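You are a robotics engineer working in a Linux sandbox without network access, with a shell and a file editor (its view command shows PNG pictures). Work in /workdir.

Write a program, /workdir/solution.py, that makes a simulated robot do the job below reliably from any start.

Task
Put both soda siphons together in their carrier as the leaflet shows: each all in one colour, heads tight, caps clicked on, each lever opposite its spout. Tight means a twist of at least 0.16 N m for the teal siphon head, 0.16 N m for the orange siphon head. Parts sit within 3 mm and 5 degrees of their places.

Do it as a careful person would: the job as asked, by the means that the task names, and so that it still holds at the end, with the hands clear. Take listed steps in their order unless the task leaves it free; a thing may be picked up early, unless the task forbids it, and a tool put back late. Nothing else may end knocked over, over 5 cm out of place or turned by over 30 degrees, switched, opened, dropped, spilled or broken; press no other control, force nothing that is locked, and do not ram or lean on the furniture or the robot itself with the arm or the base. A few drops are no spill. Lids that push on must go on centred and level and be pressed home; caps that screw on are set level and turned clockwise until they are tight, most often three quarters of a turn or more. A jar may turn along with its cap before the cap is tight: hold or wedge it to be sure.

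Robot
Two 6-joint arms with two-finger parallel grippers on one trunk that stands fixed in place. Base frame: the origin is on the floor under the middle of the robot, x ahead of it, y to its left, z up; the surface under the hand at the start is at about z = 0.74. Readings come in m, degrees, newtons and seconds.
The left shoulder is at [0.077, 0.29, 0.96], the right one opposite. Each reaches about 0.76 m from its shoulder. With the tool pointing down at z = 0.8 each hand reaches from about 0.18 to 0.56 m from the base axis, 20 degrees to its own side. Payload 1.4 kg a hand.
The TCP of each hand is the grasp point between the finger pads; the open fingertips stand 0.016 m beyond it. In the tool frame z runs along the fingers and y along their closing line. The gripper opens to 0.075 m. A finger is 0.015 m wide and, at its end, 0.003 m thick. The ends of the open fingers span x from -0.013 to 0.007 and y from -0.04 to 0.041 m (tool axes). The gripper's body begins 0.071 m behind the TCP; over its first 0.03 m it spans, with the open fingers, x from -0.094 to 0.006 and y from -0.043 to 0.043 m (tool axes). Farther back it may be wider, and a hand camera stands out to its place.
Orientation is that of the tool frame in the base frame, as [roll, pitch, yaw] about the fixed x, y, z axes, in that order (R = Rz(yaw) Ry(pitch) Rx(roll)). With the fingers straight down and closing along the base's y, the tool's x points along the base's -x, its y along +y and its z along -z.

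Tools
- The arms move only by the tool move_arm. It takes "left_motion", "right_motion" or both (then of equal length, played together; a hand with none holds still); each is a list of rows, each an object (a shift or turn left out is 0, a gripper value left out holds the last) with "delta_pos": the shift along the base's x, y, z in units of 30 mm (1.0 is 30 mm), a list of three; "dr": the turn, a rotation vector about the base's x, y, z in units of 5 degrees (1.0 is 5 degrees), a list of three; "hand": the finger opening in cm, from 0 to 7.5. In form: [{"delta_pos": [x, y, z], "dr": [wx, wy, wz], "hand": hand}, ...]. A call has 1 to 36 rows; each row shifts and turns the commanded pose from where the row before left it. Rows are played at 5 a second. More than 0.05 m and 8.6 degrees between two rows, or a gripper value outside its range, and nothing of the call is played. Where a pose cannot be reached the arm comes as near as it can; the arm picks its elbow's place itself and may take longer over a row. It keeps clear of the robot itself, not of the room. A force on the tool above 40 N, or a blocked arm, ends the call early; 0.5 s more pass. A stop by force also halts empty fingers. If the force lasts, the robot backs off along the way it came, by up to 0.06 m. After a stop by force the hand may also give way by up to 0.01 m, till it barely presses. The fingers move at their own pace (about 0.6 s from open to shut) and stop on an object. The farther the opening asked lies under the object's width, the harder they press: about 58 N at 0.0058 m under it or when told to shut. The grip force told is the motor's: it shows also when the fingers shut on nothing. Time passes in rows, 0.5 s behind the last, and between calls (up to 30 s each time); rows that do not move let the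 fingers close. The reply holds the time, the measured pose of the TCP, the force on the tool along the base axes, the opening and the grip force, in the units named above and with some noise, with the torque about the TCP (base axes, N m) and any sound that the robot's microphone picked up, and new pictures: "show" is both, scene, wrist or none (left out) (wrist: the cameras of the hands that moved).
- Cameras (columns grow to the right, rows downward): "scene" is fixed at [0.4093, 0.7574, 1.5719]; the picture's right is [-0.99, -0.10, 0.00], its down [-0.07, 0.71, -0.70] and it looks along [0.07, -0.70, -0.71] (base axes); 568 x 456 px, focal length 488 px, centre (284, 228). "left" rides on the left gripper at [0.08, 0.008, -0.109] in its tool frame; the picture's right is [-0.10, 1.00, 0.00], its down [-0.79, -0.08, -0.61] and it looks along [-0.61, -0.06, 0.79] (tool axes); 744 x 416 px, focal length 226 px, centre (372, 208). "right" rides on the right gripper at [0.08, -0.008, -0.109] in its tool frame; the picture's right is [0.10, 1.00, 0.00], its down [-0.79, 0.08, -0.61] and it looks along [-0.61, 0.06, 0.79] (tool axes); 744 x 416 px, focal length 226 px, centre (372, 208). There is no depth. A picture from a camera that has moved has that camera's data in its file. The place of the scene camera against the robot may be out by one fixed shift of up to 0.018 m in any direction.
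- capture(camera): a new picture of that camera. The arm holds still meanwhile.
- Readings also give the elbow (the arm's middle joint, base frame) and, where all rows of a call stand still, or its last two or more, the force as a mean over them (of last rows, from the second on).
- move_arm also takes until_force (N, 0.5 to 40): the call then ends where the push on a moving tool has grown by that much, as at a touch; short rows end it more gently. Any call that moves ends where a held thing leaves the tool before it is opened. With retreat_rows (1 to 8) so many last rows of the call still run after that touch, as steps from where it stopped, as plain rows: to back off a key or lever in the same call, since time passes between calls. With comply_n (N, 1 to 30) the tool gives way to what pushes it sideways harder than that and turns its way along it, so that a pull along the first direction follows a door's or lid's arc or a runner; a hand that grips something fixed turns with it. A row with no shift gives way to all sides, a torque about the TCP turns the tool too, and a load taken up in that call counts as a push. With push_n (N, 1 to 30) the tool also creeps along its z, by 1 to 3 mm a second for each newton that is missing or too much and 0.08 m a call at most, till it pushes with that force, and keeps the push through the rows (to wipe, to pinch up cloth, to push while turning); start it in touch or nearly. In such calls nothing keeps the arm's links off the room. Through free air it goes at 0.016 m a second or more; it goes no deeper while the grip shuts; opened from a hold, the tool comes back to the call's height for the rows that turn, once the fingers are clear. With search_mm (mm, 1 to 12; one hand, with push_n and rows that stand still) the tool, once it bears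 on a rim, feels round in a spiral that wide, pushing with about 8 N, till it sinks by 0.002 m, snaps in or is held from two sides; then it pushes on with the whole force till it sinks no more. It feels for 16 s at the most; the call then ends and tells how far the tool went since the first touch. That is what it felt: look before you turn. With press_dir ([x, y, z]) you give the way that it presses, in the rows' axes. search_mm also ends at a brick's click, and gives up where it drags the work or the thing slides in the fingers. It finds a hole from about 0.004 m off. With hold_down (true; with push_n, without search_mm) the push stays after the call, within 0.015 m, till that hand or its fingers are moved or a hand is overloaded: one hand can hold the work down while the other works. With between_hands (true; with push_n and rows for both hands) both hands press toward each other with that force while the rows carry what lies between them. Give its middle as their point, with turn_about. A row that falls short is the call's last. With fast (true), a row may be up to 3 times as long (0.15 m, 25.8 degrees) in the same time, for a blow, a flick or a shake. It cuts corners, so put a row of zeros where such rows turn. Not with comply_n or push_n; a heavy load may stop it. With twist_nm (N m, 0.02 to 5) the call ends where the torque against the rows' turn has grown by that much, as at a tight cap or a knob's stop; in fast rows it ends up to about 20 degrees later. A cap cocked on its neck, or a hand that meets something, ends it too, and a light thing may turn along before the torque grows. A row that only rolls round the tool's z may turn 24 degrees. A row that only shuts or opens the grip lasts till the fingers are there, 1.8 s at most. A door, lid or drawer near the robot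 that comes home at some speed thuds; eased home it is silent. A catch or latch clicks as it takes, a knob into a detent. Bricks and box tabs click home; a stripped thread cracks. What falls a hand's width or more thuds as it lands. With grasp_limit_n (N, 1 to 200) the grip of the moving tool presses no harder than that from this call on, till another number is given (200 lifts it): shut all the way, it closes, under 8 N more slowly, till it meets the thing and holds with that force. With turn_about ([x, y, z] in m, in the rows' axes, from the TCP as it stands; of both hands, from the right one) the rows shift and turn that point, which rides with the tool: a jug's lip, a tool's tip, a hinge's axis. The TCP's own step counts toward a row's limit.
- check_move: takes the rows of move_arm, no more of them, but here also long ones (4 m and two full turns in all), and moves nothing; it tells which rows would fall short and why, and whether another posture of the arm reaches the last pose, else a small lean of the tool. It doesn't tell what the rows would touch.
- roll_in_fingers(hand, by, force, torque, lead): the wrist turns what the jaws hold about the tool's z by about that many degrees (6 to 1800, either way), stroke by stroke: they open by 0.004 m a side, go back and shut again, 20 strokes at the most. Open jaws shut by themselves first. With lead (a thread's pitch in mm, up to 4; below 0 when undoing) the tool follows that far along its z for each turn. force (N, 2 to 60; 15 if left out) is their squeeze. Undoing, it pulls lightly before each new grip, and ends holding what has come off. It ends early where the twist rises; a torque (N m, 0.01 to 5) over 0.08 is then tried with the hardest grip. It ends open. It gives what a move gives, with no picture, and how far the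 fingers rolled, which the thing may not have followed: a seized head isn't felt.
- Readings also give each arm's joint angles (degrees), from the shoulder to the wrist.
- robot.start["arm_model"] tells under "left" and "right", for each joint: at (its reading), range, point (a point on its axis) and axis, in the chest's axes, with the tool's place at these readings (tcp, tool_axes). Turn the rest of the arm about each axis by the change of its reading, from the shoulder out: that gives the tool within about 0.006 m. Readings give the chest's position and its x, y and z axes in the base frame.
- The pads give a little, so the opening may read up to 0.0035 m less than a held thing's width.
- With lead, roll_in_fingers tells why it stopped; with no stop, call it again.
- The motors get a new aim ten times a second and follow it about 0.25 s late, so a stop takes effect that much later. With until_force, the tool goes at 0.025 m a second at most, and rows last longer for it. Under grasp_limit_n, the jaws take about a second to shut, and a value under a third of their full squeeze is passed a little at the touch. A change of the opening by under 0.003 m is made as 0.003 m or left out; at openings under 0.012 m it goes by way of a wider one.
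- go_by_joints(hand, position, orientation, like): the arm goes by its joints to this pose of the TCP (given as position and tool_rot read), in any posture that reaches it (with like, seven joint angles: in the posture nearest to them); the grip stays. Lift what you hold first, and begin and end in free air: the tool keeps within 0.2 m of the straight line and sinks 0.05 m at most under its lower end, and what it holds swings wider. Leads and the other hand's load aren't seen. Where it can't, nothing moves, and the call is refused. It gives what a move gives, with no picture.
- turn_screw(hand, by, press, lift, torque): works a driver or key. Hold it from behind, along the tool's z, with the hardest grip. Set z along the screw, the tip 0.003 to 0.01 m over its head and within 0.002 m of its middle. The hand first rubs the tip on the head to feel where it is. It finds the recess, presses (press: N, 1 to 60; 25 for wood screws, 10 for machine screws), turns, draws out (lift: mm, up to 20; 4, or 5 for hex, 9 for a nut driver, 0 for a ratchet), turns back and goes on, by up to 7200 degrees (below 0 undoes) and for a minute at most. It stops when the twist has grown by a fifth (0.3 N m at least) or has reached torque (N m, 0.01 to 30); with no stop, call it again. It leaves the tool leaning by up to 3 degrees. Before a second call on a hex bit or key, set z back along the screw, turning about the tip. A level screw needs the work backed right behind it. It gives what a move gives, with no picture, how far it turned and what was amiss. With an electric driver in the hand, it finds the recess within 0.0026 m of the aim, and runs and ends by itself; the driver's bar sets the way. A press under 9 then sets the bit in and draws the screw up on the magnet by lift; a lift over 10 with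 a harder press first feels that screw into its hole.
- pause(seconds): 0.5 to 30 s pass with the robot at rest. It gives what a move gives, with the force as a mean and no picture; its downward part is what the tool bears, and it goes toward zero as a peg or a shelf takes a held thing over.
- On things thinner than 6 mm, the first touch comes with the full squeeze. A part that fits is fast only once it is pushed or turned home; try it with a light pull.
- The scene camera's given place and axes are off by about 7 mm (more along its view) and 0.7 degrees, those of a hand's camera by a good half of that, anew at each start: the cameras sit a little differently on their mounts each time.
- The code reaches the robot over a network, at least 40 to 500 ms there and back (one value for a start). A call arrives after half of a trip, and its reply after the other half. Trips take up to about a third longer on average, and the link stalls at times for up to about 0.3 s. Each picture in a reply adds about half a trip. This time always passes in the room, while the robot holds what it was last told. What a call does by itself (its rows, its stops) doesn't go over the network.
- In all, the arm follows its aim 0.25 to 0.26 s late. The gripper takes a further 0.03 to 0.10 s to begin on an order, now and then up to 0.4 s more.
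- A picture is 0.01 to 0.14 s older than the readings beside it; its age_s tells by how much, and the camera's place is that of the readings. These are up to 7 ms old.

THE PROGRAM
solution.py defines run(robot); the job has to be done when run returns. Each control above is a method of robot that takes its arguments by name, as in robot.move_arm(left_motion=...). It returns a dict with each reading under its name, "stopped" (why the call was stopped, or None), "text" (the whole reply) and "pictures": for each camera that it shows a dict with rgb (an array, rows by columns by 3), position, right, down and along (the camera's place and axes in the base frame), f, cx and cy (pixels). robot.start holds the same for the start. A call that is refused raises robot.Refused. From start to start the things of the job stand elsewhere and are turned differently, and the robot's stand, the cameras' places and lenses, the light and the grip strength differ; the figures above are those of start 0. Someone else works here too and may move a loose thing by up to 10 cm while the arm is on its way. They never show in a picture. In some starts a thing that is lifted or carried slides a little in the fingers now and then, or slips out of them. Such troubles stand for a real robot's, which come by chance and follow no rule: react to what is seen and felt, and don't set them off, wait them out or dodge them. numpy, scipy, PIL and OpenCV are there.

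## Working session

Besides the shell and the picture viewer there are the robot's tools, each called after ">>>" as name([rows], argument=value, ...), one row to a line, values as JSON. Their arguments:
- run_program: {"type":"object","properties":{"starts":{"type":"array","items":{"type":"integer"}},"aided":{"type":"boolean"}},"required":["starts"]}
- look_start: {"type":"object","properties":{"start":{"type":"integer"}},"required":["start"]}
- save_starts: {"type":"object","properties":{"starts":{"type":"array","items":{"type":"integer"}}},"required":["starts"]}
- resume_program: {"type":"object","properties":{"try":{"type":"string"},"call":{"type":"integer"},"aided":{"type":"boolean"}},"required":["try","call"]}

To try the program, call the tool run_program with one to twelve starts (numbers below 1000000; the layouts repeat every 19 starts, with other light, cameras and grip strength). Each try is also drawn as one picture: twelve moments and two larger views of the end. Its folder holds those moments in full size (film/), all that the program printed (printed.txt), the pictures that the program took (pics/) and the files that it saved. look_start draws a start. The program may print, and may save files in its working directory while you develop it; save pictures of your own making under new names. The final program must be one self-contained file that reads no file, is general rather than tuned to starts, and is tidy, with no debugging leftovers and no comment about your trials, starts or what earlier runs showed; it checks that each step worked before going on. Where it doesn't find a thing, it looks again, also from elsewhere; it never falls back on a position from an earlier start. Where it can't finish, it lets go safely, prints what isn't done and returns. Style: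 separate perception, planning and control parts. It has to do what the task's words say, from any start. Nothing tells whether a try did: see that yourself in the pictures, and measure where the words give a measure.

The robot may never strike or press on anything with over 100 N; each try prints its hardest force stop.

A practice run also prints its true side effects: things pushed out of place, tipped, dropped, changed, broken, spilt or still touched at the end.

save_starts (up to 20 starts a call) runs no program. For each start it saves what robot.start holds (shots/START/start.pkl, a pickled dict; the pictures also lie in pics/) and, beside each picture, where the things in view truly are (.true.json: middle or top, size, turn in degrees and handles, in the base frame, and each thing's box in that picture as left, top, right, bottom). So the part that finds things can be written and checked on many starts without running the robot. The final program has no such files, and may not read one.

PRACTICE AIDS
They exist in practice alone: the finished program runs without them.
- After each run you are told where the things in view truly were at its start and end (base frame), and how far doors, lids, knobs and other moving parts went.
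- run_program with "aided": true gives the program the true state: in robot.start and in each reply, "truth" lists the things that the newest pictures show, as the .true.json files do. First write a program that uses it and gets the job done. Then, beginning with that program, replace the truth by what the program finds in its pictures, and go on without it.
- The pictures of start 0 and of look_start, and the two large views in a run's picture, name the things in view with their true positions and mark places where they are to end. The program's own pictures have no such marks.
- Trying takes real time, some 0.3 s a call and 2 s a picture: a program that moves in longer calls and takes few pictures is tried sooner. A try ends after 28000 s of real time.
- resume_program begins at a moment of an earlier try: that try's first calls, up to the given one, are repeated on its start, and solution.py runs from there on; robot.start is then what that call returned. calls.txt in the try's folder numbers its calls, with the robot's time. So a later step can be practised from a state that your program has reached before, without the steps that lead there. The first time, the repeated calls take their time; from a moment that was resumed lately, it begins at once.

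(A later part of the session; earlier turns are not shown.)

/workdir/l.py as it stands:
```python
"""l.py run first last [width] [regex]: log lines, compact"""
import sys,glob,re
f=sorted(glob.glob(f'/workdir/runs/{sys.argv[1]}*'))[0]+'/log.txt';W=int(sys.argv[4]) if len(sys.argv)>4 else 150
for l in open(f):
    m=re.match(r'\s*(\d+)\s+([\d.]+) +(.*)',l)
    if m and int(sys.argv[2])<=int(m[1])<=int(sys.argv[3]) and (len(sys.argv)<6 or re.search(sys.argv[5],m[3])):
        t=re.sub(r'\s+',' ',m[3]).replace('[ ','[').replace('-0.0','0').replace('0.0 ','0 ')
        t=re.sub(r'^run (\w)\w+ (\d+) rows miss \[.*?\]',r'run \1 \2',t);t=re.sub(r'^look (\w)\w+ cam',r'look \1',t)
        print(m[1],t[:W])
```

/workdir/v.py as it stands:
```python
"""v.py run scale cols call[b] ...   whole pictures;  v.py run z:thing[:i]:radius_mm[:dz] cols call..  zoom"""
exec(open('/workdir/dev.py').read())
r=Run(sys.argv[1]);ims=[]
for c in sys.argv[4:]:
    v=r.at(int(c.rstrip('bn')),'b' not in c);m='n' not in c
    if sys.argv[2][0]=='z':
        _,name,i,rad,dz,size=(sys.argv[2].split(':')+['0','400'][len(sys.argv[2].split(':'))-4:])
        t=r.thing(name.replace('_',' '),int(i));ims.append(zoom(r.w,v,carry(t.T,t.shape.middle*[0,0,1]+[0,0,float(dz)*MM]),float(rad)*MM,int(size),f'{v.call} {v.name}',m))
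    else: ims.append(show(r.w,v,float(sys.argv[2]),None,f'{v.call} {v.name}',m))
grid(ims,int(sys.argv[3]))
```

```bash
cd /workdir; grep -n "CLEAR_SPIN\|NUDGES" src/find.py | head -3; for d in runs/0{2,3,4}*; do [ -f $d/log.txt ] && awk -v d=$d '/RESPUN/ && ($5>=8 || $5<=-8) {print d, $0}' $d/log.txt; done | grep " cap " | cut -c1-120; sed -n 1,184p src/debug.py | grep -n "RESPUN" -B8 -A3
```

```text
11:    CLEAR_SPIN, NUDGES = 15, np.arange(-3.75, 4, 0.5) * DEG
165:        scores, offsets, poses = np.zeros((len(spins), len(self.NUDGES))), np.arange(-7, 7.1, 0.5), T @ turn('z', spins)
172:                    moves = np.outer(outline.slopes(view, spun)[1] @ adjoint(T)[:, 5], self.NUDGES).clip(-5, 5)
runs/029_start38  855 1412.7   RESPUN teal cap 2.6 now 178.3 True [('bottle', 17.0, 0.752), ('head', -91.0, 0.897), ('ca
runs/029_start38  877 1454.8   RESPUN teal cap -1.1 now 177.9 False [('bottle', 17.0, 0.752), ('head', -91.0, 0.897), ('
runs/029_start38  879 1457.3   RESPUN teal cap 1.0 now 178.9 False [('bottle', 17.0, 0.752), ('head', -91.0, 0.897), ('c
runs/029_start38  881 1460.4   RESPUN teal cap 0.2 now 179.1 False [('bottle', 17.0, 0.752), ('head', -91.0, 0.897), ('c
runs/029_start38  922 1519.6   RESPUN teal cap 0.0 now -91.1 True [('bottle', 17.0, 0.752), ('head', -91.0, 0.897), ('ca
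runs/029_start38  925 1525.6   RESPUN orange cap -12.4 now 96.1 True [('bottle', 153.0, 0.752), ('head', -86.0, 0.897), 
runs/029_start38  946 1565.7   RESPUN orange cap 0.3 now -90.1 True [('bottle', 153.0, 0.752), ('head', -86.0, 0.897), (
runs/029_start38  998 1631.7   RESPUN orange cap 0.9 now -87.0 True [('bottle', 153.0, 0.752), ('head', -86.0, 0.897), (
runs/029_start39  651 1274.3   RESPUN teal cap 0.1 now -133.0 True [('bottle', -126.0, 0.752), ('head', -93.0, 0.897), (
runs/029_start39  675 1317.9   RESPUN teal cap -1.7 now -128.7 True [('bottle', -126.0, 0.752), ('head', -93.0, 0.897), 
runs/029_start39  725 1393.2   RESPUN teal cap -2.6 now -95.8 True [('bottle', -126.0, 0.752), ('head', -93.0, 0.897), (
runs/029_start39  728 1398.9   RESPUN orange cap 0.7 now 161.9 True [('bottle', 45.0, 0.752), ('head', -93.0, 0.897), ('
runs/029_start39  797 1507.4   RESPUN orange cap -3.9 now -98.0 True [('bottle', 45.0, 0.752), ('head', -93.0, 0.897), (
runs/029_start39  817 1539.0   RESPUN orange cap 0.4 now -92.4 True [('bottle', 49.0, 0.752), ('head', -89.0, 0.897), ('
runs/029_start44  789 1507.1   RESPUN teal cap 0.1 now -81.9 True [('bottle', 120.0, 0.752), ('head', -88.0, 0.897), ('c
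runs/029_start44  798 1523.6   RESPUN teal cap -1.5 now -72.9 False [('bottle', 120.0, 0.752), ('head', -88.0, 0.897), (
runs/029_start44  800 1528.3   RESPUN teal cap -0.2 now -72.9 False [('bottle', 120.0, 0.752), ('head', -88.0, 0.897), (
runs/029_start44  802 1531.5   RESPUN teal cap 0.3 now -72.5 True [('bottle', 120.0, 0.752), ('head', -88.0, 0.897), ('c
runs/029_start44  910 1680.2   RESPUN teal cap 2.3 now -89.1 True [('bottle', 120.0, 0.752), ('head', -88.0, 0.897), ('c
runs/029_start44  913 1686.0   RESPUN orange cap -20.3 now 169.8 True [('bottle', -100.0, 0.752), ('head', -89.0, 0.897)
runs/029_start44  930 1712.5   RESPUN orange cap 2.5 now 174.6 True [('bottle', -100.0, 0.752), ('head', -89.0, 0.897), 
runs/029_start44  950 1743.2   RESPUN orange cap 4.6 now -160.2 False [('bottle', -100.0, 0.752), ('head', -89.0, 0.897)
runs/029_start44  952 1748.2   RESPUN orange cap -5.3 now -171.1 False [('bottle', -100.0, 0.752), ('head', -89.0, 0.897
runs/029_start44  954 1752.3   RESPUN orange cap -6.1 now 172.3 False [('bottle', -100.0, 0.752), ('head', -89.0, 0.897)
runs/029_start44 1072 1915.5   RESPUN orange cap 3.7 now -85.1 True [('bottle', -100.0, 0.752), ('head', -88.0, 0.897), 
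runs/029_start44 1092 1947.2   RESPUN orange cap 3.5 now -85.9 False [('bottle', -104.0, 0.752), ('head', -92.0, 0.897),
runs/029_start44 1094 1951.0   RESPUN orange cap -2.4 now -88.2 True [('bottle', -104.0, 0.752), ('head', -92.0, 0.897),
runs/029_start45  683 1309.6   RESPUN teal cap 12.2 now -110.0 False [('bottle', -122.0, 0.752), ('head', -88.0, 0.897),
runs/029_start45  685 1314.9   RESPUN teal cap 1.8 now -107.9 True [('bottle', -122.0, 0.752), ('head', -88.0, 0.897), (
runs/029_start45  729 1384.3   RESPUN teal cap 1.4 now -85.7 True [('bottle', -122.0, 0.752), ('head', -88.0, 0.897), ('
runs/029_start45  732 1391.2   RESPUN orange cap 1.0 now 31.4 True [('bottle', 113.0, 0.752), ('head', -91.0, 0.897), ('
runs/029_start45  757 1441.2   RESPUN orange cap -1.1 now 27.9 True [('bottle', 113.0, 0.752), ('head', -91.0, 0.897), (
runs/029_start45  798 1504.3   RESPUN orange cap 5.4 now -85.3 True [('bottle', 113.0, 0.752), ('head', -91.0, 0.897), (
runs/029_start45  814 1530.6   RESPUN orange cap -1.3 now -92.3 True [('bottle', 108.0, 0.752), ('head', -97.0, 0.897), 
runs/029_start46  730 1478.4   RESPUN teal cap 0.5 now -112.2 False [('bottle', -53.0, 0.752), ('head', -91.0, 0.897), (
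runs/029_start46  732 1483.5   RESPUN teal cap -0.8 now -113.0 True [('bottle', -53.0, 0.752), ('head', -91.0, 0.897), (
runs/029_start46  754 1520.8   RESPUN teal cap 0.1 now -119.5 True [('bottle', -53.0, 0.752), ('head', -91.0, 0.897), ('
runs/029_start46  796 1585.8   RESPUN teal cap 2.8 now -89.5 True [('bottle', -53.0, 0.752), ('head', -92.0, 0.897), ('c
runs/029_start46  799 1593.4   RESPUN orange cap -15.6 now 65.2 True [('bottle', 5.0, 0.752), ('head', -92.0, 0.897), ('
runs/029_start46  827 1641.8   RESPUN orange cap 0.5 now -179.2 True [('bottle', 5.0, 0.752), ('head', -92.0, 0.897), ('
runs/029_start46  865 1708.3   RESPUN orange cap 1.8 now -90.0 True [('bottle', 6.0, 0.752), ('head', -91.0, 0.897), ('c
runs/029_start49  669 1194.7   RESPUN teal cap 0.5 now 33.9 True [('bottle', 144.0, 0.752), ('head', -89.0, 0.897), ('ca
runs/029_start49  689 1231.8   RESPUN teal cap -20.8 now -44.7 True [('bottle', 144.0, 0.752), ('head', -89.0, 0.897), (
runs/029_start49  733 1287.2   RESPUN teal cap -0.1 now -91.7 True [('bottle', 144.0, 0.752), ('head', -89.0, 0.897), ('
runs/029_start49  736 1294.7   RESPUN orange cap 0.2 now 65.0 True [('bottle', 7.0, 0.752), ('head', -88.0, 0.897), ('ca
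runs/029_start49  765 1341.7   RESPUN orange cap -0.4 now -108.0 True [('bottle', 7.0, 0.752), ('head', -88.0, 0.897), (
runs/029_start49  787 1408.8   RESPUN orange cap -4.4 now 90.9 False [('bottle', 7.0, 0.752), ('head', -88.0, 0.897), ('
runs/029_start49  789 1412.1   RESPUN orange cap 1.3 now 89.6 True [('bottle', 7.0, 0.752), ('head', -88.0, 0.897), ('ca
runs/029_start49  812 1488.7   RESPUN orange cap 0.6 now -61.2 False [('bottle', 7.0, 0.752), ('head', -88.0, 0.897), ('
runs/029_start49  814 1493.4   RESPUN orange cap -0.4 now -60.7 True [('bottle', 7.0, 0.752), ('head', -88.0, 0.897), ('
runs/029_start49  845 1565.8   RESPUN orange cap 0.1 now 150.3 False [('bottle', 7.0, 0.752), ('head', -88.0, 0.897), ('
runs/029_start49  847 1571.5   RESPUN orange cap 0.5 now 149.8 True [('bottle', 7.0, 0.752), ('head', -88.0, 0.897), ('c
runs/029_start49  874 1647.3   RESPUN orange cap -0.1 now -30.3 True [('bottle', 7.0, 0.752), ('head', -88.0, 0.897), ('
runs/029_start49  895 1707.1   RESPUN orange cap 0.2 now -90.3 True [('bottle', 7.0, 0.752), ('head', -88.0, 0.897), ('c
runs/029_start49  915 1764.0   RESPUN orange cap 0.0 now -29.9 True [('bottle', 7.0, 0.752), ('head', -88.0, 0.897), ('c
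runs/029_start49  934 1822.7   RESPUN orange cap -0.9 now 30.0 False [('bottle', 7.0, 0.752), ('head', -88.0, 0.897), ('
runs/029_start49  936 1827.9   RESPUN orange cap -1.6 now 31.7 True [('bottle', 7.0, 0.752), ('head', -88.0, 0.897), ('c
runs/029_start49  955 1887.0   RESPUN orange cap -0.8 now 151.8 False [('bottle', 7.0, 0.752), ('head', -88.0, 0.897), (
runs/029_start49  957 1891.8   RESPUN orange cap -0.3 now 152.1 True [('bottle', 7.0, 0.752), ('head', -88.0, 0.897), ('
runs/029_start49  978 1953.2   RESPUN orange cap -0.0 now -89.8 True [('bottle', 7.0, 0.752), ('head', -88.0, 0.897), ('
runs/029_start49  998 2014.0   RESPUN orange cap -0.1 now -30.4 False [('bottle', 7.0, 0.752), ('head', -88.0, 0.897), (
runs/029_start49 1000 2016.4   RESPUN orange cap 1.8 now -32.3 False [('bottle', 7.0, 0.752), ('head', -88.0, 0.897), ('
runs/029_start49 1002 2020.2   RESPUN orange cap -1.1 now -31.2 False [('bottle', 7.0, 0.752), ('head', -88.0, 0.897), (
runs/029_start49 1021 2081.0   RESPUN orange cap -2.4 now 122.7 False [('bottle', 7.0, 0.752), ('head', -88.0, 0.897), (
runs/029_start49 1023 2083.8   RESPUN orange cap 0.1 now 122.2 True [('bottle', 7.0, 0.752), ('head', -88.0, 0.897), ('c
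runs/029_start49 1045 2147.5   RESPUN orange cap -0.4 now 150.7 True [('bottle', 7.0, 0.752), ('head', -88.0, 0.897), ('
runs/029_start49 1067 2212.1   RESPUN orange cap 0.6 now -1.7 True [('bottle', 7.0, 0.752), ('head', -88.0, 0.897), ('ca
runs/029_start49 1086 2269.8   RESPUN orange cap -0.5 now 60.5 True [('bottle', 7.0, 0.752), ('head', -88.0, 0.897), ('c
runs/029_start49 1106 2329.6   RESPUN orange cap -1.3 now 121.7 True [('bottle', 7.0, 0.752), ('head', -88.0, 0.897), ('
runs/029_start49 1126 2386.5   RESPUN orange cap 0.3 now 150.3 True [('bottle', 7.0, 0.752), ('head', -88.0, 0.897), ('c
runs/029_start49 1148 2457.3   RESPUN orange cap 0.5 now -0.0 True [('bottle', 7.0, 0.752), ('head', -88.0, 0.897), ('ca
runs/029_start49 1169 2525.6   RESPUN orange cap 0.4 now -179.6 True [('bottle', 7.0, 0.752), ('head', -88.0, 0.897), ('
runs/029_start49 1189 2582.1   RESPUN orange cap 0.5 now 179.2 False [('bottle', 7.0, 0.752), ('head', -88.0, 0.897), ('
runs/029_start49 1191 2589.2   RESPUN orange cap -0.9 now -179.7 True [('bottle', 7.0, 0.752), ('head', -88.0, 0.897), (
runs/029_start49 1211 2658.7   RESPUN orange cap 0.4 now 0.4 False [('bottle', 7.0, 0.752), ('head', -88.0, 0.897), ('ca
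runs/029_start49 1213 2662.6   RESPUN orange cap -0.3 now 0.7 False [('bottle', 7.0, 0.752), ('head', -88.0, 0.897), ('c
runs/029_start49 1215 2666.1   RESPUN orange cap 1.7 now -0.9 False [('bottle', 7.0, 0.752), ('head', -88.0, 0.897), ('c
runs/029_start49 1234 2724.2   RESPUN orange cap -1.8 now 121.8 True [('bottle', 7.0, 0.752), ('head', -88.0, 0.897), ('
runs/029_start49 1254 2782.4   RESPUN orange cap 0.6 now 58.9 False [('bottle', 7.0, 0.752), ('head', -88.0, 0.897), ('c
runs/029_start49 1256 2788.5   RESPUN orange cap 1.7 now 57.2 True [('bottle', 7.0, 0.752), ('head', -88.0, 0.897), ('ca
runs/029_start49 1276 2851.6   RESPUN orange cap 0.4 now -31.3 True [('bottle', 7.0, 0.752), ('head', -88.0, 0.897), ('c
runs/029_start49 1297 2914.7   RESPUN orange cap -0.9 now 91.7 True [('bottle', 7.0, 0.752), ('head', -88.0, 0.897), ('c
runs/029_start49 1316 2970.8   RESPUN orange cap 0.7 now 149.2 True [('bottle', 7.0, 0.752), ('head', -88.0, 0.897), ('c
runs/029_start49 1341 3031.5   RESPUN orange cap 1.4 now 178.7 False [('bottle', 7.0, 0.752), ('head', -88.0, 0.897), ('
runs/029_start49 1343 3039.3   RESPUN orange cap -0.3 now 179.0 False [('bottle', 7.0, 0.752), ('head', -88.0, 0.897), (
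runs/029_start49 1345 3046.9   RESPUN orange cap 0.9 now 178.2 True [('bottle', 7.0, 0.752), ('head', -88.0, 0.897), ('c
runs/029_start49 1365 3112.8   RESPUN orange cap 0.5 now -30.8 True [('bottle', 7.0, 0.752), ('head', -88.0, 0.897), ('c
runs/029_start49 1387 3179.3   RESPUN orange cap -1.2 now -179.4 False [('bottle', 7.0, 0.752), ('head', -88.0, 0.897), 
runs/029_start49 1389 3183.3   RESPUN orange cap -0.2 now -179.1 True [('bottle', 7.0, 0.752), ('head', -88.0, 0.897), (
runs/029_start49 1409 3247.1   RESPUN orange cap 2.3 now -3.2 True [('bottle', 7.0, 0.752), ('head', -88.0, 0.897), ('ca
runs/029_start49 1429 3306.9   RESPUN orange cap 1.1 now 119.2 False [('bottle', 7.0, 0.752), ('head', -88.0, 0.897), ('
runs/029_start49 1431 3310.8   RESPUN orange cap -0.5 now 120.0 True [('bottle', 7.0, 0.752), ('head', -88.0, 0.897), ('
runs/029_start49 1450 3371.6   RESPUN orange cap 2.5 now -33.1 False [('bottle', 7.0, 0.752), ('head', -88.0, 0.897), ('
runs/029_start49 1452 3375.0   RESPUN orange cap -0.1 now -32.7 False [('bottle', 7.0, 0.752), ('head', -88.0, 0.897), (
runs/029_start49 1454 3378.6   RESPUN orange cap -1.2 now -31.4 False [('bottle', 7.0, 0.752), ('head', -88.0, 0.897), (
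runs/029_start49 1474 3444.1   RESPUN orange cap -0.3 now -179.2 True [('bottle', 7.0, 0.752), ('head', -88.0, 0.897), (
runs/029_start49 1495 3510.0   RESPUN orange cap 1.0 now 28.3 True [('bottle', 7.0, 0.752), ('head', -88.0, 0.897), ('ca
runs/029_start49 1517 3572.1   RESPUN orange cap -0.3 now 150.9 True [('bottle', 7.0, 0.752), ('head', -88.0, 0.897), ('
runs/029_start49 1540 3641.7   RESPUN orange cap 0.1 now -0.9 False [('bottle', 7.0, 0.752), ('head', -88.0, 0.897), ('c
runs/029_start49 1542 3644.9   RESPUN orange cap -0.9 now -0.1 True [('bottle', 7.0, 0.752), ('head', -88.0, 0.897), ('c
runs/029_start49 1563 3704.6   RESPUN orange cap -0.6 now 60.5 False [('bottle', 7.0, 0.752), ('head', -88.0, 0.897), ('
runs/029_start49 1565 3709.6   RESPUN orange cap 1.9 now 58.5 False [('bottle', 7.0, 0.752), ('head', -88.0, 0.897), ('c
runs/029_start49 1567 3714.3   RESPUN orange cap 0.6 now 58.1 False [('bottle', 7.0, 0.752), ('head', -88.0, 0.897), ('c
runs/029_start49 1588 3773.8   RESPUN orange cap -0.4 now -178.2 True [('bottle', 7.0, 0.752), ('head', -88.0, 0.897), (
runs/029_start49 1607 3836.5   RESPUN orange cap -0.3 now 0.5 False [('bottle', 7.0, 0.752), ('head', -88.0, 0.897), ('c
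runs/029_start49 1609 3839.3   RESPUN orange cap -0.8 now 1.2 True [('bottle', 7.0, 0.752), ('head', -88.0, 0.897), ('ca
runs/029_start49 1631 3907.2   RESPUN orange cap 0.5 now -31.6 True [('bottle', 7.0, 0.752), ('head', -88.0, 0.897), ('c
runs/029_start49 1653 3978.9   RESPUN orange cap -0.4 now -149.1 True [('bottle', 7.0, 0.752), ('head', -88.0, 0.897), (
runs/029_start49 1673 4037.9   RESPUN orange cap -0.1 now -150.6 False [('bottle', 7.0, 0.752), ('head', -88.0, 0.897), 
runs/029_start49 1675 4045.1   RESPUN orange cap -1.9 now -148.6 True [('bottle', 7.0, 0.752), ('head', -88.0, 0.897), (
runs/029_start49 1694 4109.3   RESPUN orange cap 2.3 now -33.0 True [('bottle', 7.0, 0.752), ('head', -88.0, 0.897), ('c
runs/029_start49 1715 4171.3   RESPUN orange cap 0.0 now 120.6 False [('bottle', 7.0, 0.752), ('head', -88.0, 0.897), ('
runs/029_start49 1717 4176.4   RESPUN orange cap 0.5 now 120.3 True [('bottle', 7.0, 0.752), ('head', -88.0, 0.897), ('c
runs/029_start49 1736 4238.3   RESPUN orange cap 0.0 now 150.4 True [('bottle', 7.0, 0.752), ('head', -88.0, 0.897), ('c
runs/029_start49 1756 4302.5   RESPUN orange cap 0.4 now 29.9 False [('bottle', 7.0, 0.752), ('head', -88.0, 0.897), ('c
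runs/029_start49 1758 4305.0   RESPUN orange cap 0.8 now 29.0 False [('bottle', 7.0, 0.752), ('head', -88.0, 0.897), ('c
runs/029_start49 1760 4307.4   RESPUN orange cap -0.2 now 29.2 False [('bottle', 7.0, 0.752), ('head', -88.0, 0.897), ('
runs/029_start49 1779 4370.0   RESPUN orange cap -2.0 now 153.0 True [('bottle', 7.0, 0.752), ('head', -88.0, 0.897), ('
runs/029_start49 1800 4431.6   RESPUN orange cap 0.7 now -28.6 False [('bottle', 7.0, 0.752), ('head', -88.0, 0.897), ('
runs/029_start49 1802 4434.8   RESPUN orange cap 0.1 now -28.8 True [('bottle', 7.0, 0.752), ('head', -88.0, 0.897), ('c
runs/029_start49 1823 4497.4   RESPUN orange cap 0.1 now 89.1 False [('bottle', 7.0, 0.752), ('head', -88.0, 0.897), ('c
runs/029_start49 1825 4501.3   RESPUN orange cap 1.7 now 87.4 True [('bottle', 7.0, 0.752), ('head', -88.0, 0.897), ('ca
< truncated lines 126-517 >
...art397  885 1593.9     RESPUN orange cap -0.0 now -93.1 False []
runs/037_start397  891 1599.8     RESPUN orange cap 0.0 now -92.8 False []
runs/037_start397  895 1603.3     RESPUN orange cap 0.0 now -92.8 False []
runs/037_start397  902 1612.7   RESPUN orange cap -0.3 now -93.2 False []
runs/037_start398  818 1359.5   RESPUN teal cap -0.6 now 31.4 True []
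runs/037_start398  846 1404.2   RESPUN teal cap -0.4 now -59.8 False []
runs/037_start398  848 1407.8   RESPUN teal cap -0.1 now -59.9 False []
runs/037_start398  850 1412.0   RESPUN teal cap 0.0 now -59.8 False []
runs/037_start398  870 1448.2     RESPUN teal cap 0.0 now -90.3 False []
runs/037_start398  874 1451.8     RESPUN teal cap -0.0 now -88.8 False []
runs/037_start398  878 1454.6     RESPUN teal cap 0.0 now -88.8 False []
runs/037_start398  885 1463.7   RESPUN teal cap 0.8 now -88.3 False []
runs/037_start398  888 1473.5   RESPUN orange cap -16.4 now -178.5 False []
runs/037_start398  890 1477.3   RESPUN orange cap -0.2 now -178.7 False []
runs/037_start398  892 1479.8   RESPUN orange cap -0.0 now -178.7 False []
runs/037_start398  907 1508.5   RESPUN orange cap -0.0 now -155.0 True []
runs/037_start398  926 1537.3     RESPUN orange cap -0.0 now -88.8 False []
runs/037_start398  933 1544.2     RESPUN orange cap -0.0 now -87.9 False []
runs/037_start398  938 1548.2     RESPUN orange cap -0.0 now -87.9 False []
runs/037_start398  945 1556.9   RESPUN orange cap -0.2 now -88.2 False []
runs/039_start20   98  161.6   RESPUN orange cap 0.3 now 161.1 True [('bottle', -44.0, 0.752), ('head', -145.0, 0.727), 
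runs/039_start21  224  389.4   RESPUN teal cap 0.4 now 14.7 True [('bottle', 2.0, 0.752), ('head', 9.0, 0.727), ('cap', 
runs/039_start23  115  193.4   RESPUN orange cap -0.0 now -132.3 True [('bottle', -119.0, 0.752), ('head', -70.0, 0.727)
runs/039_start23  130  227.8   RESPUN orange cap 0.0 now -142.3 True [('bottle', -119.0, 0.752), ('head', -70.0, 0.727),
runs/039_start24  269  449.4   RESPUN teal cap 0.3 now -107.0 True [('bottle', 126.0, 0.752), ('head', 138.0, 0.727), ('
runs/039_start24  299  505.4   RESPUN teal cap -0.2 now -121.4 True [('bottle', 126.0, 0.752), ('head', 138.0, 0.727), (
runs/039_start26  102  203.3   RESPUN orange cap -0.1 now 30.0 True [('bottle', 14.0, 0.752), ('head', 140.0, 0.727), ('
runs/039_start29  115  241.8   RESPUN orange cap -0.0 now 5.4 True [('bottle', -29.0, 0.752), ('head', 29.0, 0.727), ('c
runs/039_start33  292  523.4   RESPUN teal cap 0.0 now -170.4 True [('bottle', 172.0, 0.752), ('head', -110.0, 0.727), (
runs/039_start35   98  152.0   RESPUN orange cap 0.6 now 20.8 True [('bottle', 42.0, 0.752), ('head', 5.0, 0.727), ('cap
runs/039_start35  128  211.9   RESPUN orange cap -0.0 now 60.8 True [('bottle', 42.0, 0.752), ('head', 5.0, 0.727), ('ca
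runs/040_start400  733 1358.8   RESPUN teal cap -13.8 now -130.8 True []
runs/040_start400  753 1397.3     RESPUN teal cap -0.0 now -90.3 False []
runs/040_start400  760 1405.3     RESPUN teal cap -0.0 now -91.1 False []
runs/040_start400  763 1407.9     RESPUN teal cap -0.0 now -90.8 False []
runs/040_start400  768 1412.7     RESPUN teal cap -0.0 now -90.8 False []
runs/040_start400  775 1422.5   RESPUN teal cap -0.1 now -90.9 False []
runs/040_start400  778 1429.0   RESPUN orange cap -13.4 now 161.6 True []
runs/040_start400  800 1477.3     RESPUN orange cap 0.0 now -89.8 False []
runs/040_start400  806 1484.8     RESPUN orange cap 0.0 now -90.1 False []
runs/040_start400  812 1491.5     RESPUN orange cap 0.0 now -90.1 False []
runs/040_start400  819 1501.9   RESPUN orange cap -0.4 now -90.4 False []
runs/040_start401  740 1333.3   RESPUN teal cap -0.3 now 14.0 True []
runs/040_start401  763 1384.3     RESPUN teal cap -0.0 now -90.8 False []
runs/040_start401  768 1389.4     RESPUN teal cap -0.0 now -91.5 False []
runs/040_start401  773 1393.9     RESPUN teal cap -0.0 now -91.1 False []
runs/040_start401  778 1398.5     RESPUN teal cap -0.0 now -91.1 False []
runs/040_start401  785 1408.0   RESPUN teal cap 0.5 now -90.7 False []
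runs/040_start401  788 1418.2   RESPUN orange cap -0.1 now -167.8 True []
runs/040_start401  803 1445.5   RESPUN orange cap 0.4 now -161.7 True []
runs/040_start401  822 1478.4     RESPUN orange cap 0.0 now -90.7 False []
runs/040_start401  834 1491.7     RESPUN orange cap 0.0 now -90.7 False []
runs/040_start401  839 1496.0     RESPUN orange cap 0.0 now -90.7 False []
runs/040_start401  846 1504.9   RESPUN orange cap 0.3 now -90.4 True []
runs/040_start402  850 1721.2   RESPUN teal cap -0.4 now -152.3 True []
runs/040_start402  869 1765.2     RESPUN teal cap 0.0 now -89.1 False []
runs/040_start402  874 1771.3     RESPUN teal cap 0.0 now -90.3 False []
runs/040_start402  880 1777.9     RESPUN teal cap 0.0 now -90.4 False []
runs/040_start402  887 1788.7   RESPUN teal cap -0.8 now -91.1 False []
runs/040_start402  890 1798.1   RESPUN orange cap 0.1 now 142.0 True []
runs/040_start402  913 1843.8   RESPUN orange cap 0.2 now -120.5 True []
runs/040_start402  936 1897.2     RESPUN orange cap 0.0 now -89.8 False []
runs/040_start402  946 1909.9     RESPUN orange cap 0.0 now -90.5 False []
runs/040_start402  951 1915.4     RESPUN orange cap 0.0 now -89.7 False []
runs/040_start402  956 1920.6     RESPUN orange cap 0.0 now -89.7 False []
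runs/040_start402  963 1931.8   RESPUN orange cap -0.7 now -90.3 False []
runs/040_start403  699 1224.2   RESPUN teal cap 15.1 now -9.8 False []
runs/040_start403  701 1232.8   RESPUN teal cap -0.8 now -10.7 True []
runs/040_start403  721 1275.8     RESPUN teal cap 0.0 now -91.0 False []
runs/040_start403  732 1287.4     RESPUN teal cap 0.0 now -90.4 False []
runs/040_start403  739 1293.8     RESPUN teal cap 0.0 now -90.3 False []
runs/040_start403  746 1304.2   RESPUN teal cap -2.1 now -92.6 False []
runs/040_start403  749 1311.2   RESPUN orange cap -0.3 now -132.6 True []
runs/040_start403  771 1353.7     RESPUN orange cap -0.0 now -89.4 False []
runs/040_start403  779 1362.6     RESPUN orange cap -0.0 now -89.3 False []
runs/040_start403  783 1365.8     RESPUN orange cap -0.0 now -89.3 False []
runs/040_start403  790 1374.2   RESPUN orange cap 0.9 now -88.5 False []
runs/040_start404  788 1315.3   RESPUN teal cap -0.1 now -107.6 True []
runs/040_start404  823 1371.4   RESPUN teal cap -0.2 now -120.4 True []
runs/040_start404  842 1412.3     RESPUN teal cap -0.0 now -90.6 False []
runs/040_start404  853 1423.2     RESPUN teal cap -0.0 now -90.2 False []
runs/040_start404  857 1426.3     RESPUN teal cap -0.0 now -90.2 False []
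runs/040_start404  864 1435.1   RESPUN teal cap -0.9 now -91.0 False []
runs/040_start404  867 1442.3   RESPUN orange cap -0.1 now 43.9 True []
runs/040_start404  893 1485.7   RESPUN orange cap -0.1 now -30.1 True []
runs/040_start404  915 1525.1     RESPUN orange cap -0.0 now -91.3 False []
runs/040_start404  921 1531.7     RESPUN orange cap -0.0 now -92.2 False []
runs/040_start404  925 1535.2     RESPUN orange cap -0.0 now -92.2 False []
runs/040_start404  932 1544.9   RESPUN orange cap -0.4 now -92.6 False []
runs/040_start407  831 1629.1   RESPUN teal cap 11.3 now -112.4 True []
runs/040_start407  855 1672.8   RESPUN teal cap -0.2 now -120.7 True []
runs/040_start407  876 1718.2     RESPUN teal cap -0.0 now -90.4 False []
runs/040_start407  881 1724.1     RESPUN teal cap -0.0 now -90.5 False []
runs/040_start407  885 1728.1     RESPUN teal cap -0.0 now -90.5 False []
runs/040_start407  892 1737.8   RESPUN teal cap -2.0 now -92.5 False []
runs/040_start407  895 1744.2   RESPUN orange cap -14.8 now 65.9 True []
runs/040_start407  929 1801.3   RESPUN orange cap 0.2 now -179.9 True []
runs/040_start407  949 1847.1     RESPUN orange cap 0.0 now -89.9 False []
runs/040_start407  957 1856.7     RESPUN orange cap 0.0 now -89.9 False []
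runs/040_start407  968 1870.2     RESPUN orange cap 0.0 now -89.6 False []
runs/040_start407  971 1873.4     RESPUN orange cap 0.0 now -89.4 False []
runs/040_start407  975 1877.5     RESPUN orange cap 0.0 now -89.4 False []
runs/040_start407  982 1887.9   RESPUN orange cap 0.1 now -89.3 False []
runs/040_start408  812 1562.3   RESPUN teal cap 2.3 now -71.1 True []
runs/040_start408  832 1607.8     RESPUN teal cap 0.0 now -90.5 False []
runs/040_start408  838 1615.3     RESPUN teal cap 0.0 now -89.6 False []
runs/040_start408  844 1621.7     RESPUN teal cap 0.0 now -89.7 False []
runs/040_start408  851 1632.7   RESPUN teal cap -0.1 now -89.9 False []
runs/040_start408  854 1641.9   RESPUN orange cap 0.6 now 114.1 True []
runs/040_start408  878 1685.5   RESPUN orange cap -0.4 now -120.7 True []
runs/040_start408  898 1733.0     RESPUN orange cap 0.0 now -92.7 False []
runs/040_start408  901 1736.9     RESPUN orange cap 0.0 now -81.0 False []
runs/040_start408  907 1744.2     RESPUN orange cap 67.1 now -13.4 False []
runs/040_start408  919 1761.7     RESPUN orange cap -0.0 now -80.2 False []
runs/040_start408  935 1780.2     RESPUN orange cap -0.0 now -81.3 False []
runs/040_start408  938 1782.7     RESPUN orange cap -0.0 now -80.8 False []
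runs/040_start408  943 1787.8     RESPUN orange cap -0.0 now -80.8 False []
runs/040_start408  950 1798.5   RESPUN orange cap -0.0 now -80.6 False []
runs/040_start409  751 1295.8   RESPUN teal cap -0.4 now -71.8 True []
runs/040_start409  771 1339.1     RESPUN teal cap 0.0 now -90.3 False []
runs/040_start409  776 1344.1     RESPUN teal cap 0.0 now -89.6 False []
runs/040_start409  780 1347.0     RESPUN teal cap 0.0 now -89.6 False []
runs/040_start409  784 1349.8     RESPUN teal cap 0.0 now -89.6 False []
runs/040_start409  791 1359.0   RESPUN teal cap 1.0 now -88.6 False []
runs/040_start409  794 1369.8   RESPUN orange cap 0.1 now 6.9 True []
runs/040_start409  809 1401.6   RESPUN orange cap -0.6 now 7.6 True []
runs/040_start409  835 1448.5   RESPUN orange cap -0.2 now -57.0 False []
runs/040_start409  837 1453.3   RESPUN orange cap -0.1 now -56.9 True []
runs/040_start409  858 1488.0     RESPUN orange cap 0.0 now -89.7 False []
runs/040_start409  866 1495.7     RESPUN orange cap 0.0 now -89.7 False []
runs/040_start409  873 1501.6     RESPUN orange cap 0.0 now -89.7 False []
runs/040_start409  880 1510.3   RESPUN orange cap -0.1 now -89.8 False []
runs/040_start411  741 1549.7   RESPUN teal cap -0.2 now 38.3 True []
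runs/040_start411  763 1595.8   RESPUN teal cap 12.7 now -130.8 True []
runs/040_start411  783 1642.7     RESPUN teal cap -0.0 now -89.4 False []
runs/040_start411  790 1653.0     RESPUN teal cap -0.0 now -89.0 False []
runs/040_start411  793 1656.7     RESPUN teal cap -0.0 now -89.1 False []
runs/040_start411  801 1666.9     RESPUN teal cap -0.0 now -89.1 False []
runs/040_start411  808 1678.3   RESPUN teal cap 0.0 now -89.1 False []
runs/040_start411  812 1700.1   RESPUN orange cap 0.8 now 9.4 True []
runs/040_start411  840 1756.9   RESPUN orange cap 0.3 now -60.6 True []
runs/040_start411  862 1809.7     RESPUN orange cap -0.0 now -89.8 False []
runs/040_start411  869 1819.2     RESPUN orange cap -0.0 now -89.8 False []
runs/040_start411  872 1822.6     RESPUN orange cap -0.0 now -89.8 False []
runs/040_start411  878 1829.8     RESPUN orange cap -0.0 now -89.8 False []
runs/040_start411  885 1841.3   RESPUN orange cap 0.2 now -89.7 False []
runs/040_start413  924 1658.5   RESPUN teal cap -0.0 now -171.3 True []
runs/040_start413  946 1706.0     RESPUN teal cap 0.0 now -89.6 False []
runs/040_start413  952 1712.7     RESPUN teal cap 0.0 now -90.8 False []
runs/040_start413  958 1718.7     RESPUN teal cap 0.0 now -91.2 False []
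runs/040_start413  963 1723.3     RESPUN teal cap 0.0 now -91.6 False []
runs/040_start413  969 1729.5     RESPUN teal cap 0.0 now -91.5 False []
runs/040_start413  976 1739.2   RESPUN teal cap -1.0 now -92.4 False []
runs/040_start413  979 1747.6   RESPUN orange cap 0.3 now -74.0 False []
runs/040_start413  981 1750.8   RESPUN orange cap -0.0 now -74.0 True []
runs/040_start413 1002 1782.5     RESPUN orange cap -0.0 now -91.1 False []
runs/040_start413 1014 1795.8     RESPUN orange cap -0.0 now -91.2 False []
runs/040_start413 1026 1808.3     RESPUN orange cap -0.0 now -91.5 False []
runs/040_start413 1030 1812.3     RESPUN orange cap -0.0 now -91.2 False []
runs/040_start413 1034 1815.7     RESPUN orange cap -0.0 now -91.3 False []
runs/040_start413 1041 1824.8   RESPUN orange cap 0.4 now -91.0 False []
runs/040_start415  747 1505.3   RESPUN teal cap -13.0 now 104.3 True []
runs/040_start415  774 1560.3   RESPUN teal cap -0.0 now -120.2 True []
runs/040_start415  794 1609.0     RESPUN teal cap -0.0 now -90.3 False []
runs/040_start415  801 1618.6     RESPUN teal cap -0.0 now -90.5 False []
runs/040_start415  804 1621.5     RESPUN teal cap -0.0 now -90.5 False []
runs/040_start415  807 1624.3     RESPUN teal cap -0.0 now -90.5 False []
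runs/040_start415  812 1630.1     RESPUN teal cap -0.0 now -90.5 False []
runs/040_start415  819 1641.8   RESPUN teal cap -0.6 now -91.0 False []
runs/040_start415  822 1649.8   RESPUN orange cap -0.0 now 31.1 False []
runs/040_start415  824 1655.2   RESPUN orange cap -12.0 now 19.2 False []
runs/040_start415  826 1661.4   RESPUN orange cap -0.2 now 18.9 True []
runs/040_start415  853 1748.6   RESPUN orange cap -0.3 now -30.9 True []
runs/040_start415  873 1795.8     RESPUN orange cap 0.0 now -89.5 False []
runs/040_start415  881 1806.4     RESPUN orange cap 0.0 now -90.9 False []
runs/040_start415  886 1812.0     RESPUN orange cap -0.0 now -90.9 False []
runs/040_start415  893 1823.3   RESPUN orange cap 0.9 now -90.0 False []
105-traced(Fitter, 'enter', lambda *a: '', lambda r, k, h, j, *a: note('entered', mmdeg(j.offset())))
106-traced(Fitter, 'push_home', lambda *a: '', lambda r, k, h, j, *a: note('home', mmdeg(j.offset())))
107-traced(Fitter, 'confirm', lambda *a: '', lambda r, k, j, *a: note('confirmed', r, mmdeg(j.offset()), [(t['centre'], t['tilt'], t['yaw'], t['foot_top_z'][0]) for t in k.robot.truth or [] if t['name'].endswith(j.part.kind) and norm(np.array(t['centre'][:2]) - j.part.T[:2, 3]) < 0.045]))
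108-traced(Assembler, 'stroke', lambda *a, **kw: None, lambda r, k, t, s, angle, push, **kw: note('STROKE', f'{angle / DEG:.0f} push {push} Mz {r:.2f} turned {t.turned / DEG:.0f} height {t.height() / MM:.1f} spin {heading(t.head.T[:2, 0]) / DEG:.0f}', yaws(k, t.head.colour)))
109-traced(Assembler, 'sweep_for', lambda *a: None, lambda s, *a: note('sweep', s.hand.side, s.first / DEG, s.last / DEG))
110-_check_spin = Scout.check_spin
111-def check_spin(k, t, n, **kw):
112-    T = t.T; r = _check_spin(k, t, n, **kw); d = heading((inverse(T) @ t.T)[:2, 0]) / DEG
113:    note('RESPUN', t.name, round(d, 1), 'now', round((heading(t.T[:2, 0]) / DEG + 270) % 360 - 180, 1), r, yaws(k, t.colour))
114-    return r
115-Scout.check_spin = check_spin
116-def yaws(k, colour): return [(t['name'].split()[-1], t['yaw'], t['foot_top_z'][0]) for t in k.robot.truth or [] if t['name'].startswith(colour)]
```

```bash
cd /workdir; python3 v.py 040_start408 1.0 2 897 898 906 907; echo done
```

```text
done
```

View /workdir/v/a.png

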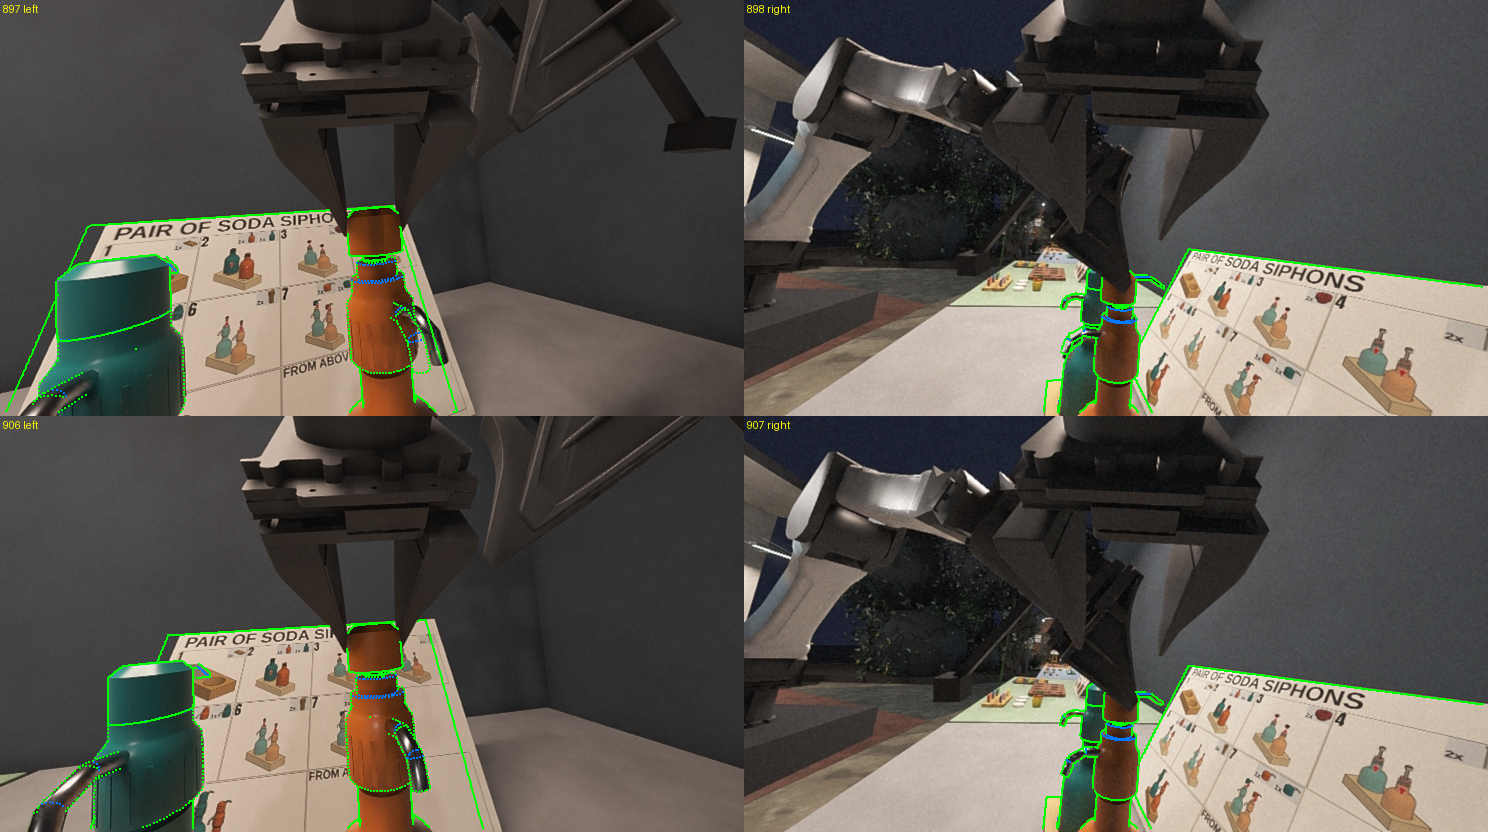

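```bash
cd /workdir; for d in runs/0{3,4}*; do [ -f $d/log.txt ] && grep -E "^ *[0-9]+ +[0-9.]+     RESPUN" $d/log.txt | awk -v d=$d '($6>=4 || $6<=-4) {print d, $1,$4,$5,$6,$8,$9}'; done | head -30; echo; grep -h -E "^ *[0-9]+ +[0-9.]+     RESPUN .* cap" runs/0{3,4}*/log.txt | wc -l; python3 l.py 040_start406 36 75 170 | cut -c1-150
```

```text
runs/034_start194 843 teal head -6.2 -96.8 True
runs/034_start200 907 orange head -4.3 -94.1 True
runs/040_start408 898 orange head 11.7 -80.8 True
runs/040_start408 907 orange cap 67.1 -13.4 False

251
37 SETBACK stopped in row 10 (left hand): the held thing left the tool; the commanded pose is now the measured one
37 STEP fit teal bottle
37 recover 
39 fingers (np.float64(0.0476),) 47.5
39 search teal bottle
40 look s 0.2mm 0.01deg wcarrier:185/97 obottle:164/99 wtube:38/99 wtube:30/99 ocap:39/99 rseal:54/99 bpin:45/99
41 look l 0.0mm 0.00deg 
42 look r 1.7mm 0.17deg wcarrier:201/98 bstand:117/99^1.2 wtube:153/99^1.1 wtube:153/97^1.1 thead:56/97^1.6 tcap:46/98 ocap:48/99^1.1
42 find teal bottle ['0.61/90', '0.56/90', '0.49/90', '0.47/90', '0.45/90', '0.44/90', '0.41/90'] [0.69 0.31 0.78]
42 trial 0.72 [0.87 0.5 0. ]
42 trial 0.74 [0.71 0.71 0. ]
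42 trial 0.59 [0.97 0.26 0. ]
42 trial 0.11 [-0.71 -0.71 0. ]
42 trial 0.48 [-0.87 -0.5 0. ]
42 trial 0.43 [-0.87 -0.5 0. ]
42 trial 0.22 [-0.97 -0.26 0. ]
42 take_anyhow teal bottle
42 take teal bottle left lean 155 at [0.7 0.31 0.78] q [-2. 75. 48. -4. 29. 18.]
45 run l 12 [-1.2 -1.1 -2.0 -0.3 0.1 -0.1]
46 look l 0.4mm 0.02deg tbottle:493/99^1.2
46 trim 0 calls [0.2 1.4 2.8 0.3 -0.2 0.3] -> [0.2 1.4 2.8 0.3 -0.2 0.3] True
47 run l 4 [0.3 -0.4 0.9 -0.1 0 0.1]
48 look l 0.2mm 0.01deg tbottle:601/99
53 trim 5 calls [-0.5 0.4 -13.0 0.1 0.1 -0.1] -> [0.7 0.5 -0.7 1.1 0 0.2] True
54 look l 2.3mm 0.15deg tbottle:623/99^3.7
57 trim 3 calls [2.7 -1.0 -0.5 0.9 0 -3.9] -> [0.6 -0.5 0.3 -0.2 -0.3 -1.8] True
58 fingers (0, 7) 73.3
58 draw_in 
59 run l 5 [-2.9 1.2 -6.4 0.2 1.1 0.0]
60 run l 5 [-2.3 -0.1 -5.9 0.1 0.9 -0.1]
61 look l 0.0mm 0.00deg tbottle:685/99^2.5
61 set_down teal bottle left lean 156 at [0.34 0.02 0.78] q [-41. 37. 137. -59. -20. -6.]
64 run l 32 [-2.3 3.5 -6.3 1.0 0.9 0.2]
65 look l 2.9mm 0.37deg wcarrier:615/99^4.7 tbottle:702/99 ohead:192/98^4.1
66 run l 4 [-1.8 3.7 -3.7 0.9 0.9 0.1]
67 look l 1.1mm 0.16deg wcarrier:519/99^1.8 tbottle:649/99 ohead:84/99^1.6
68 trim 1 calls [2.2 -4.0 -2.3 -0.8 -0.8 -0.2] -> [3.7 -3.6 0.8 -1.5 -0.5 -0.1] True
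69 fingers (0.0893,) 73.3
70 run l 5 [-5.7 4.2 -11.1 1.6 1.8 -0.1]
71 look l 0.8mm 0.14deg wcarrier:609/99^1.4 ohead:164/86^1.2 MISSED:teal bottle MISSED:white tube MISSED:white tube
71 SETBACK the teal bottle isn't where it was
71 STEP fit teal bottle
71 recover 
73 run l 2 [-4.9 3.6 -8.6 1.3 1.6 -0.1]
73 search teal bottle
74 look s 3.4mm 0.04deg wcarrier:364/99 tbottle:36/77^25.9 obottle:164/99 bstand:130/99 wtube:46/99 wtube:81/99 thead:90/98 tcap:44/99 ocap:39/99 rsea
75 look l 0.8mm 0.15deg wcarrier:819/87^1.3 ohead:90/98^1.5 MISSED:teal bottle MISSED:white tube MISSED:white tube
```

```bash
cd /workdir; sed -n 116,184p src/debug.py; cat build.py; cat sub.py
```

```text
def yaws(k, colour): return [(t['name'].split()[-1], t['yaw'], t['foot_top_z'][0]) for t in k.robot.truth or [] if t['name'].startswith(colour)]
def compare(k): note('FOUND', f'edge {k.world.table_edge:.3f} vs {k.world.carrier.T[1, 3] - 0.64:.3f}', *[f'{t.colour[0]}{t.kind}' + (np.array2string(t.middle[:2], precision=3) if t.found else '??') for t in k.world.things])
_steps = Assembler.steps
def steps_(k):
    if not hasattr(k, 'all_steps'): k.all_steps = _steps(k)
    return k.all_steps
Assembler.steps = steps_
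_attempt = Assembler.attempt
def attempt_(k, action, recovering):
    f = getattr(action, 'func', action); a = getattr(action, 'args', ()); what = a and (getattr(a[0], 'part', None) or a[0].head)
    name = f.__name__ + (' ' + what.name if what else '')
    if f.__name__ == 'g': name = 'survey'
    if name in ('survey', 'clear_the_way') and DEV.get('resume'): return True
    record('step', name, snapshot(k)); note('STEP', name)
    if DEV.get('stop') and DEV['stop'].replace('_', ' ') in name: raise SystemExit
    def action(action=action):
        try: action()
        except ValueError: note('VALUEERROR', traceback.format_exc()); raise
    Log.depth = 1; r = _attempt(k, action, recovering); Log.depth = 0; Log.last = name
    Log.setbacks = getattr(Log, 'setbacks', 0) + (not r)
    if Log.setbacks >= int(DEV.get('setbacks', 99)): raise SystemExit
    return r
Assembler.attempt = attempt_
START = os.getcwd().split('start')[-1]
def wanted(option, kind): return f'{START}:{kind}' in DEV.get(option, '').split(',')
_take = Handler.take
def take_(k, part, leg):
    _take(k, part, leg)
    if part.parent not in k.arms: return
    if wanted('spin', part.kind) and not hasattr(Log, 'spun'):
        Log.spun = True; note('SPINNING'); part.put(part.T @ turn('z', 14 * DEG), part.parent)
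    if wanted('drop', part.kind) and not hasattr(Log, 'dropped' + part.kind):
        setattr(Log, 'dropped' + part.kind, 1); arm, hand = k.arms[leg.hand], leg.hand; gap = arm.grip_gap; note('DROPPING', part.name)
        if part.kind == 'tube': arm.glide(shift(-0.02, 0.09 * np.sign(hand.T[1, 3] - k.world.carrier.T[1, 3])) @ hand.T)
        else: arm.glide(shift(z=0.03) @ hand.T)
        arm.fingers(hand.gap + 0.01); arm.fingers(0, 20); arm.grip_gap = gap; arm.check_grip()
Handler.take = take_
_init = Scout.__init__
def init_(k, robot):
    Log.worker = k; _init(k, robot)
Scout.__init__ = init_
def resumed(robot):
    """The assembler as it was at that call of that run."""
    name, call = DEV['resume'].split(':'); call = int(call); start = snap = None
    for r in records(name):
        if r[1] == 'start': start = r[2]
        if r[0] <= call and r[1] in ('look', 'step', 'mark'): snap = r[3] if r[1] == 'look' else r[-1]; at = r[0]
    now, robot.start = robot.start, start; record('start', start)
    k = Assembler(robot); restore(k, snap); Log.calls, Log.clock = call, now['clock']; robot.truth = now.get('truth')
    note('RESUMED', name, call, 'snapshot of', at, [np.round((h.joints_in(now) - h.reading) / DEG, 1) for h in k.arms])
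    return k
def mark(k, label=''): note('MARK', label); record('mark', label, snapshot(k))
def truth(k, *names):
    for t in k.robot.truth or []:
        if any(n in t['name'] for n in names): note('TRUTH', t['name'], t['centre'], 'yaw', t['yaw'], 'tilt', t['tilt'], t['foot_top_z'], {n: v for n, v in t.items() if n not in ('name', 'centre', 'yaw', 'tilt', 'foot_top_z', 'size')})
_main = run
def run(robot):
    t0 = time.time(); robot = Spy(robot); note('BEGIN', time.strftime('%X'), os.getcwd(), 'layout', int(START) % 19 if START.isdigit() else START)
    try:
        if DEV.get('resume'): k = resumed(robot)
        else: record('start', robot.start); k = None
        if DEV.get('script'): exec(open('/workdir/' + DEV['script']).read(), globals()); script(k or Assembler(robot))
        elif k: k.work()
        else: _main(robot)
    except SystemExit: pass
    except Exception:
        s = traceback.format_exc(); note(s); print(s[-200:])
    note('END', time.strftime('%X'))
    print(f'{getattr(Log, "last", 0)}: {Log.calls} calls, {Log.clock:.0f} s, real {time.time() - t0:.0f} s, cpu {time.process_time():.0f} s, {__import__("resource").getrusage(0).ru_maxrss // 1024} MB')
import sys,json
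N='geometry shapes parts view world find plan control job'.split()
final=sys.argv[1:]==['final']
if not final:
    N.append('debug');json.dump({a.split('=')[0]:a.split('=')[1] for a in sys.argv[1:]},open('/workdir/dev.json','w'))
open('/workdir/solution.py','w').write('\n\n'.join(open(f'/workdir/src/{n}.py').read() for n in N))
import os
os.chdir('/workdir')
def sub(fn,a,b,cnt=1):
    fn=fn if '/' in fn else f'src/{fn}.py'
    s=open(fn).read()
    assert a in s,(fn,a)
    open(fn,'w').write(s.replace(a,b,cnt))
def span_sub(fn,a,b,new):
    """replace from the start of a up to (not including) b"""
    fn=fn if '/' in fn else f'src/{fn}.py'
    s=open(fn).read();i=s.index(a);j=len(s) if b is None else s.index(b,i+1)
    open(fn,'w').write(s[:i]+new+s[j:])
```

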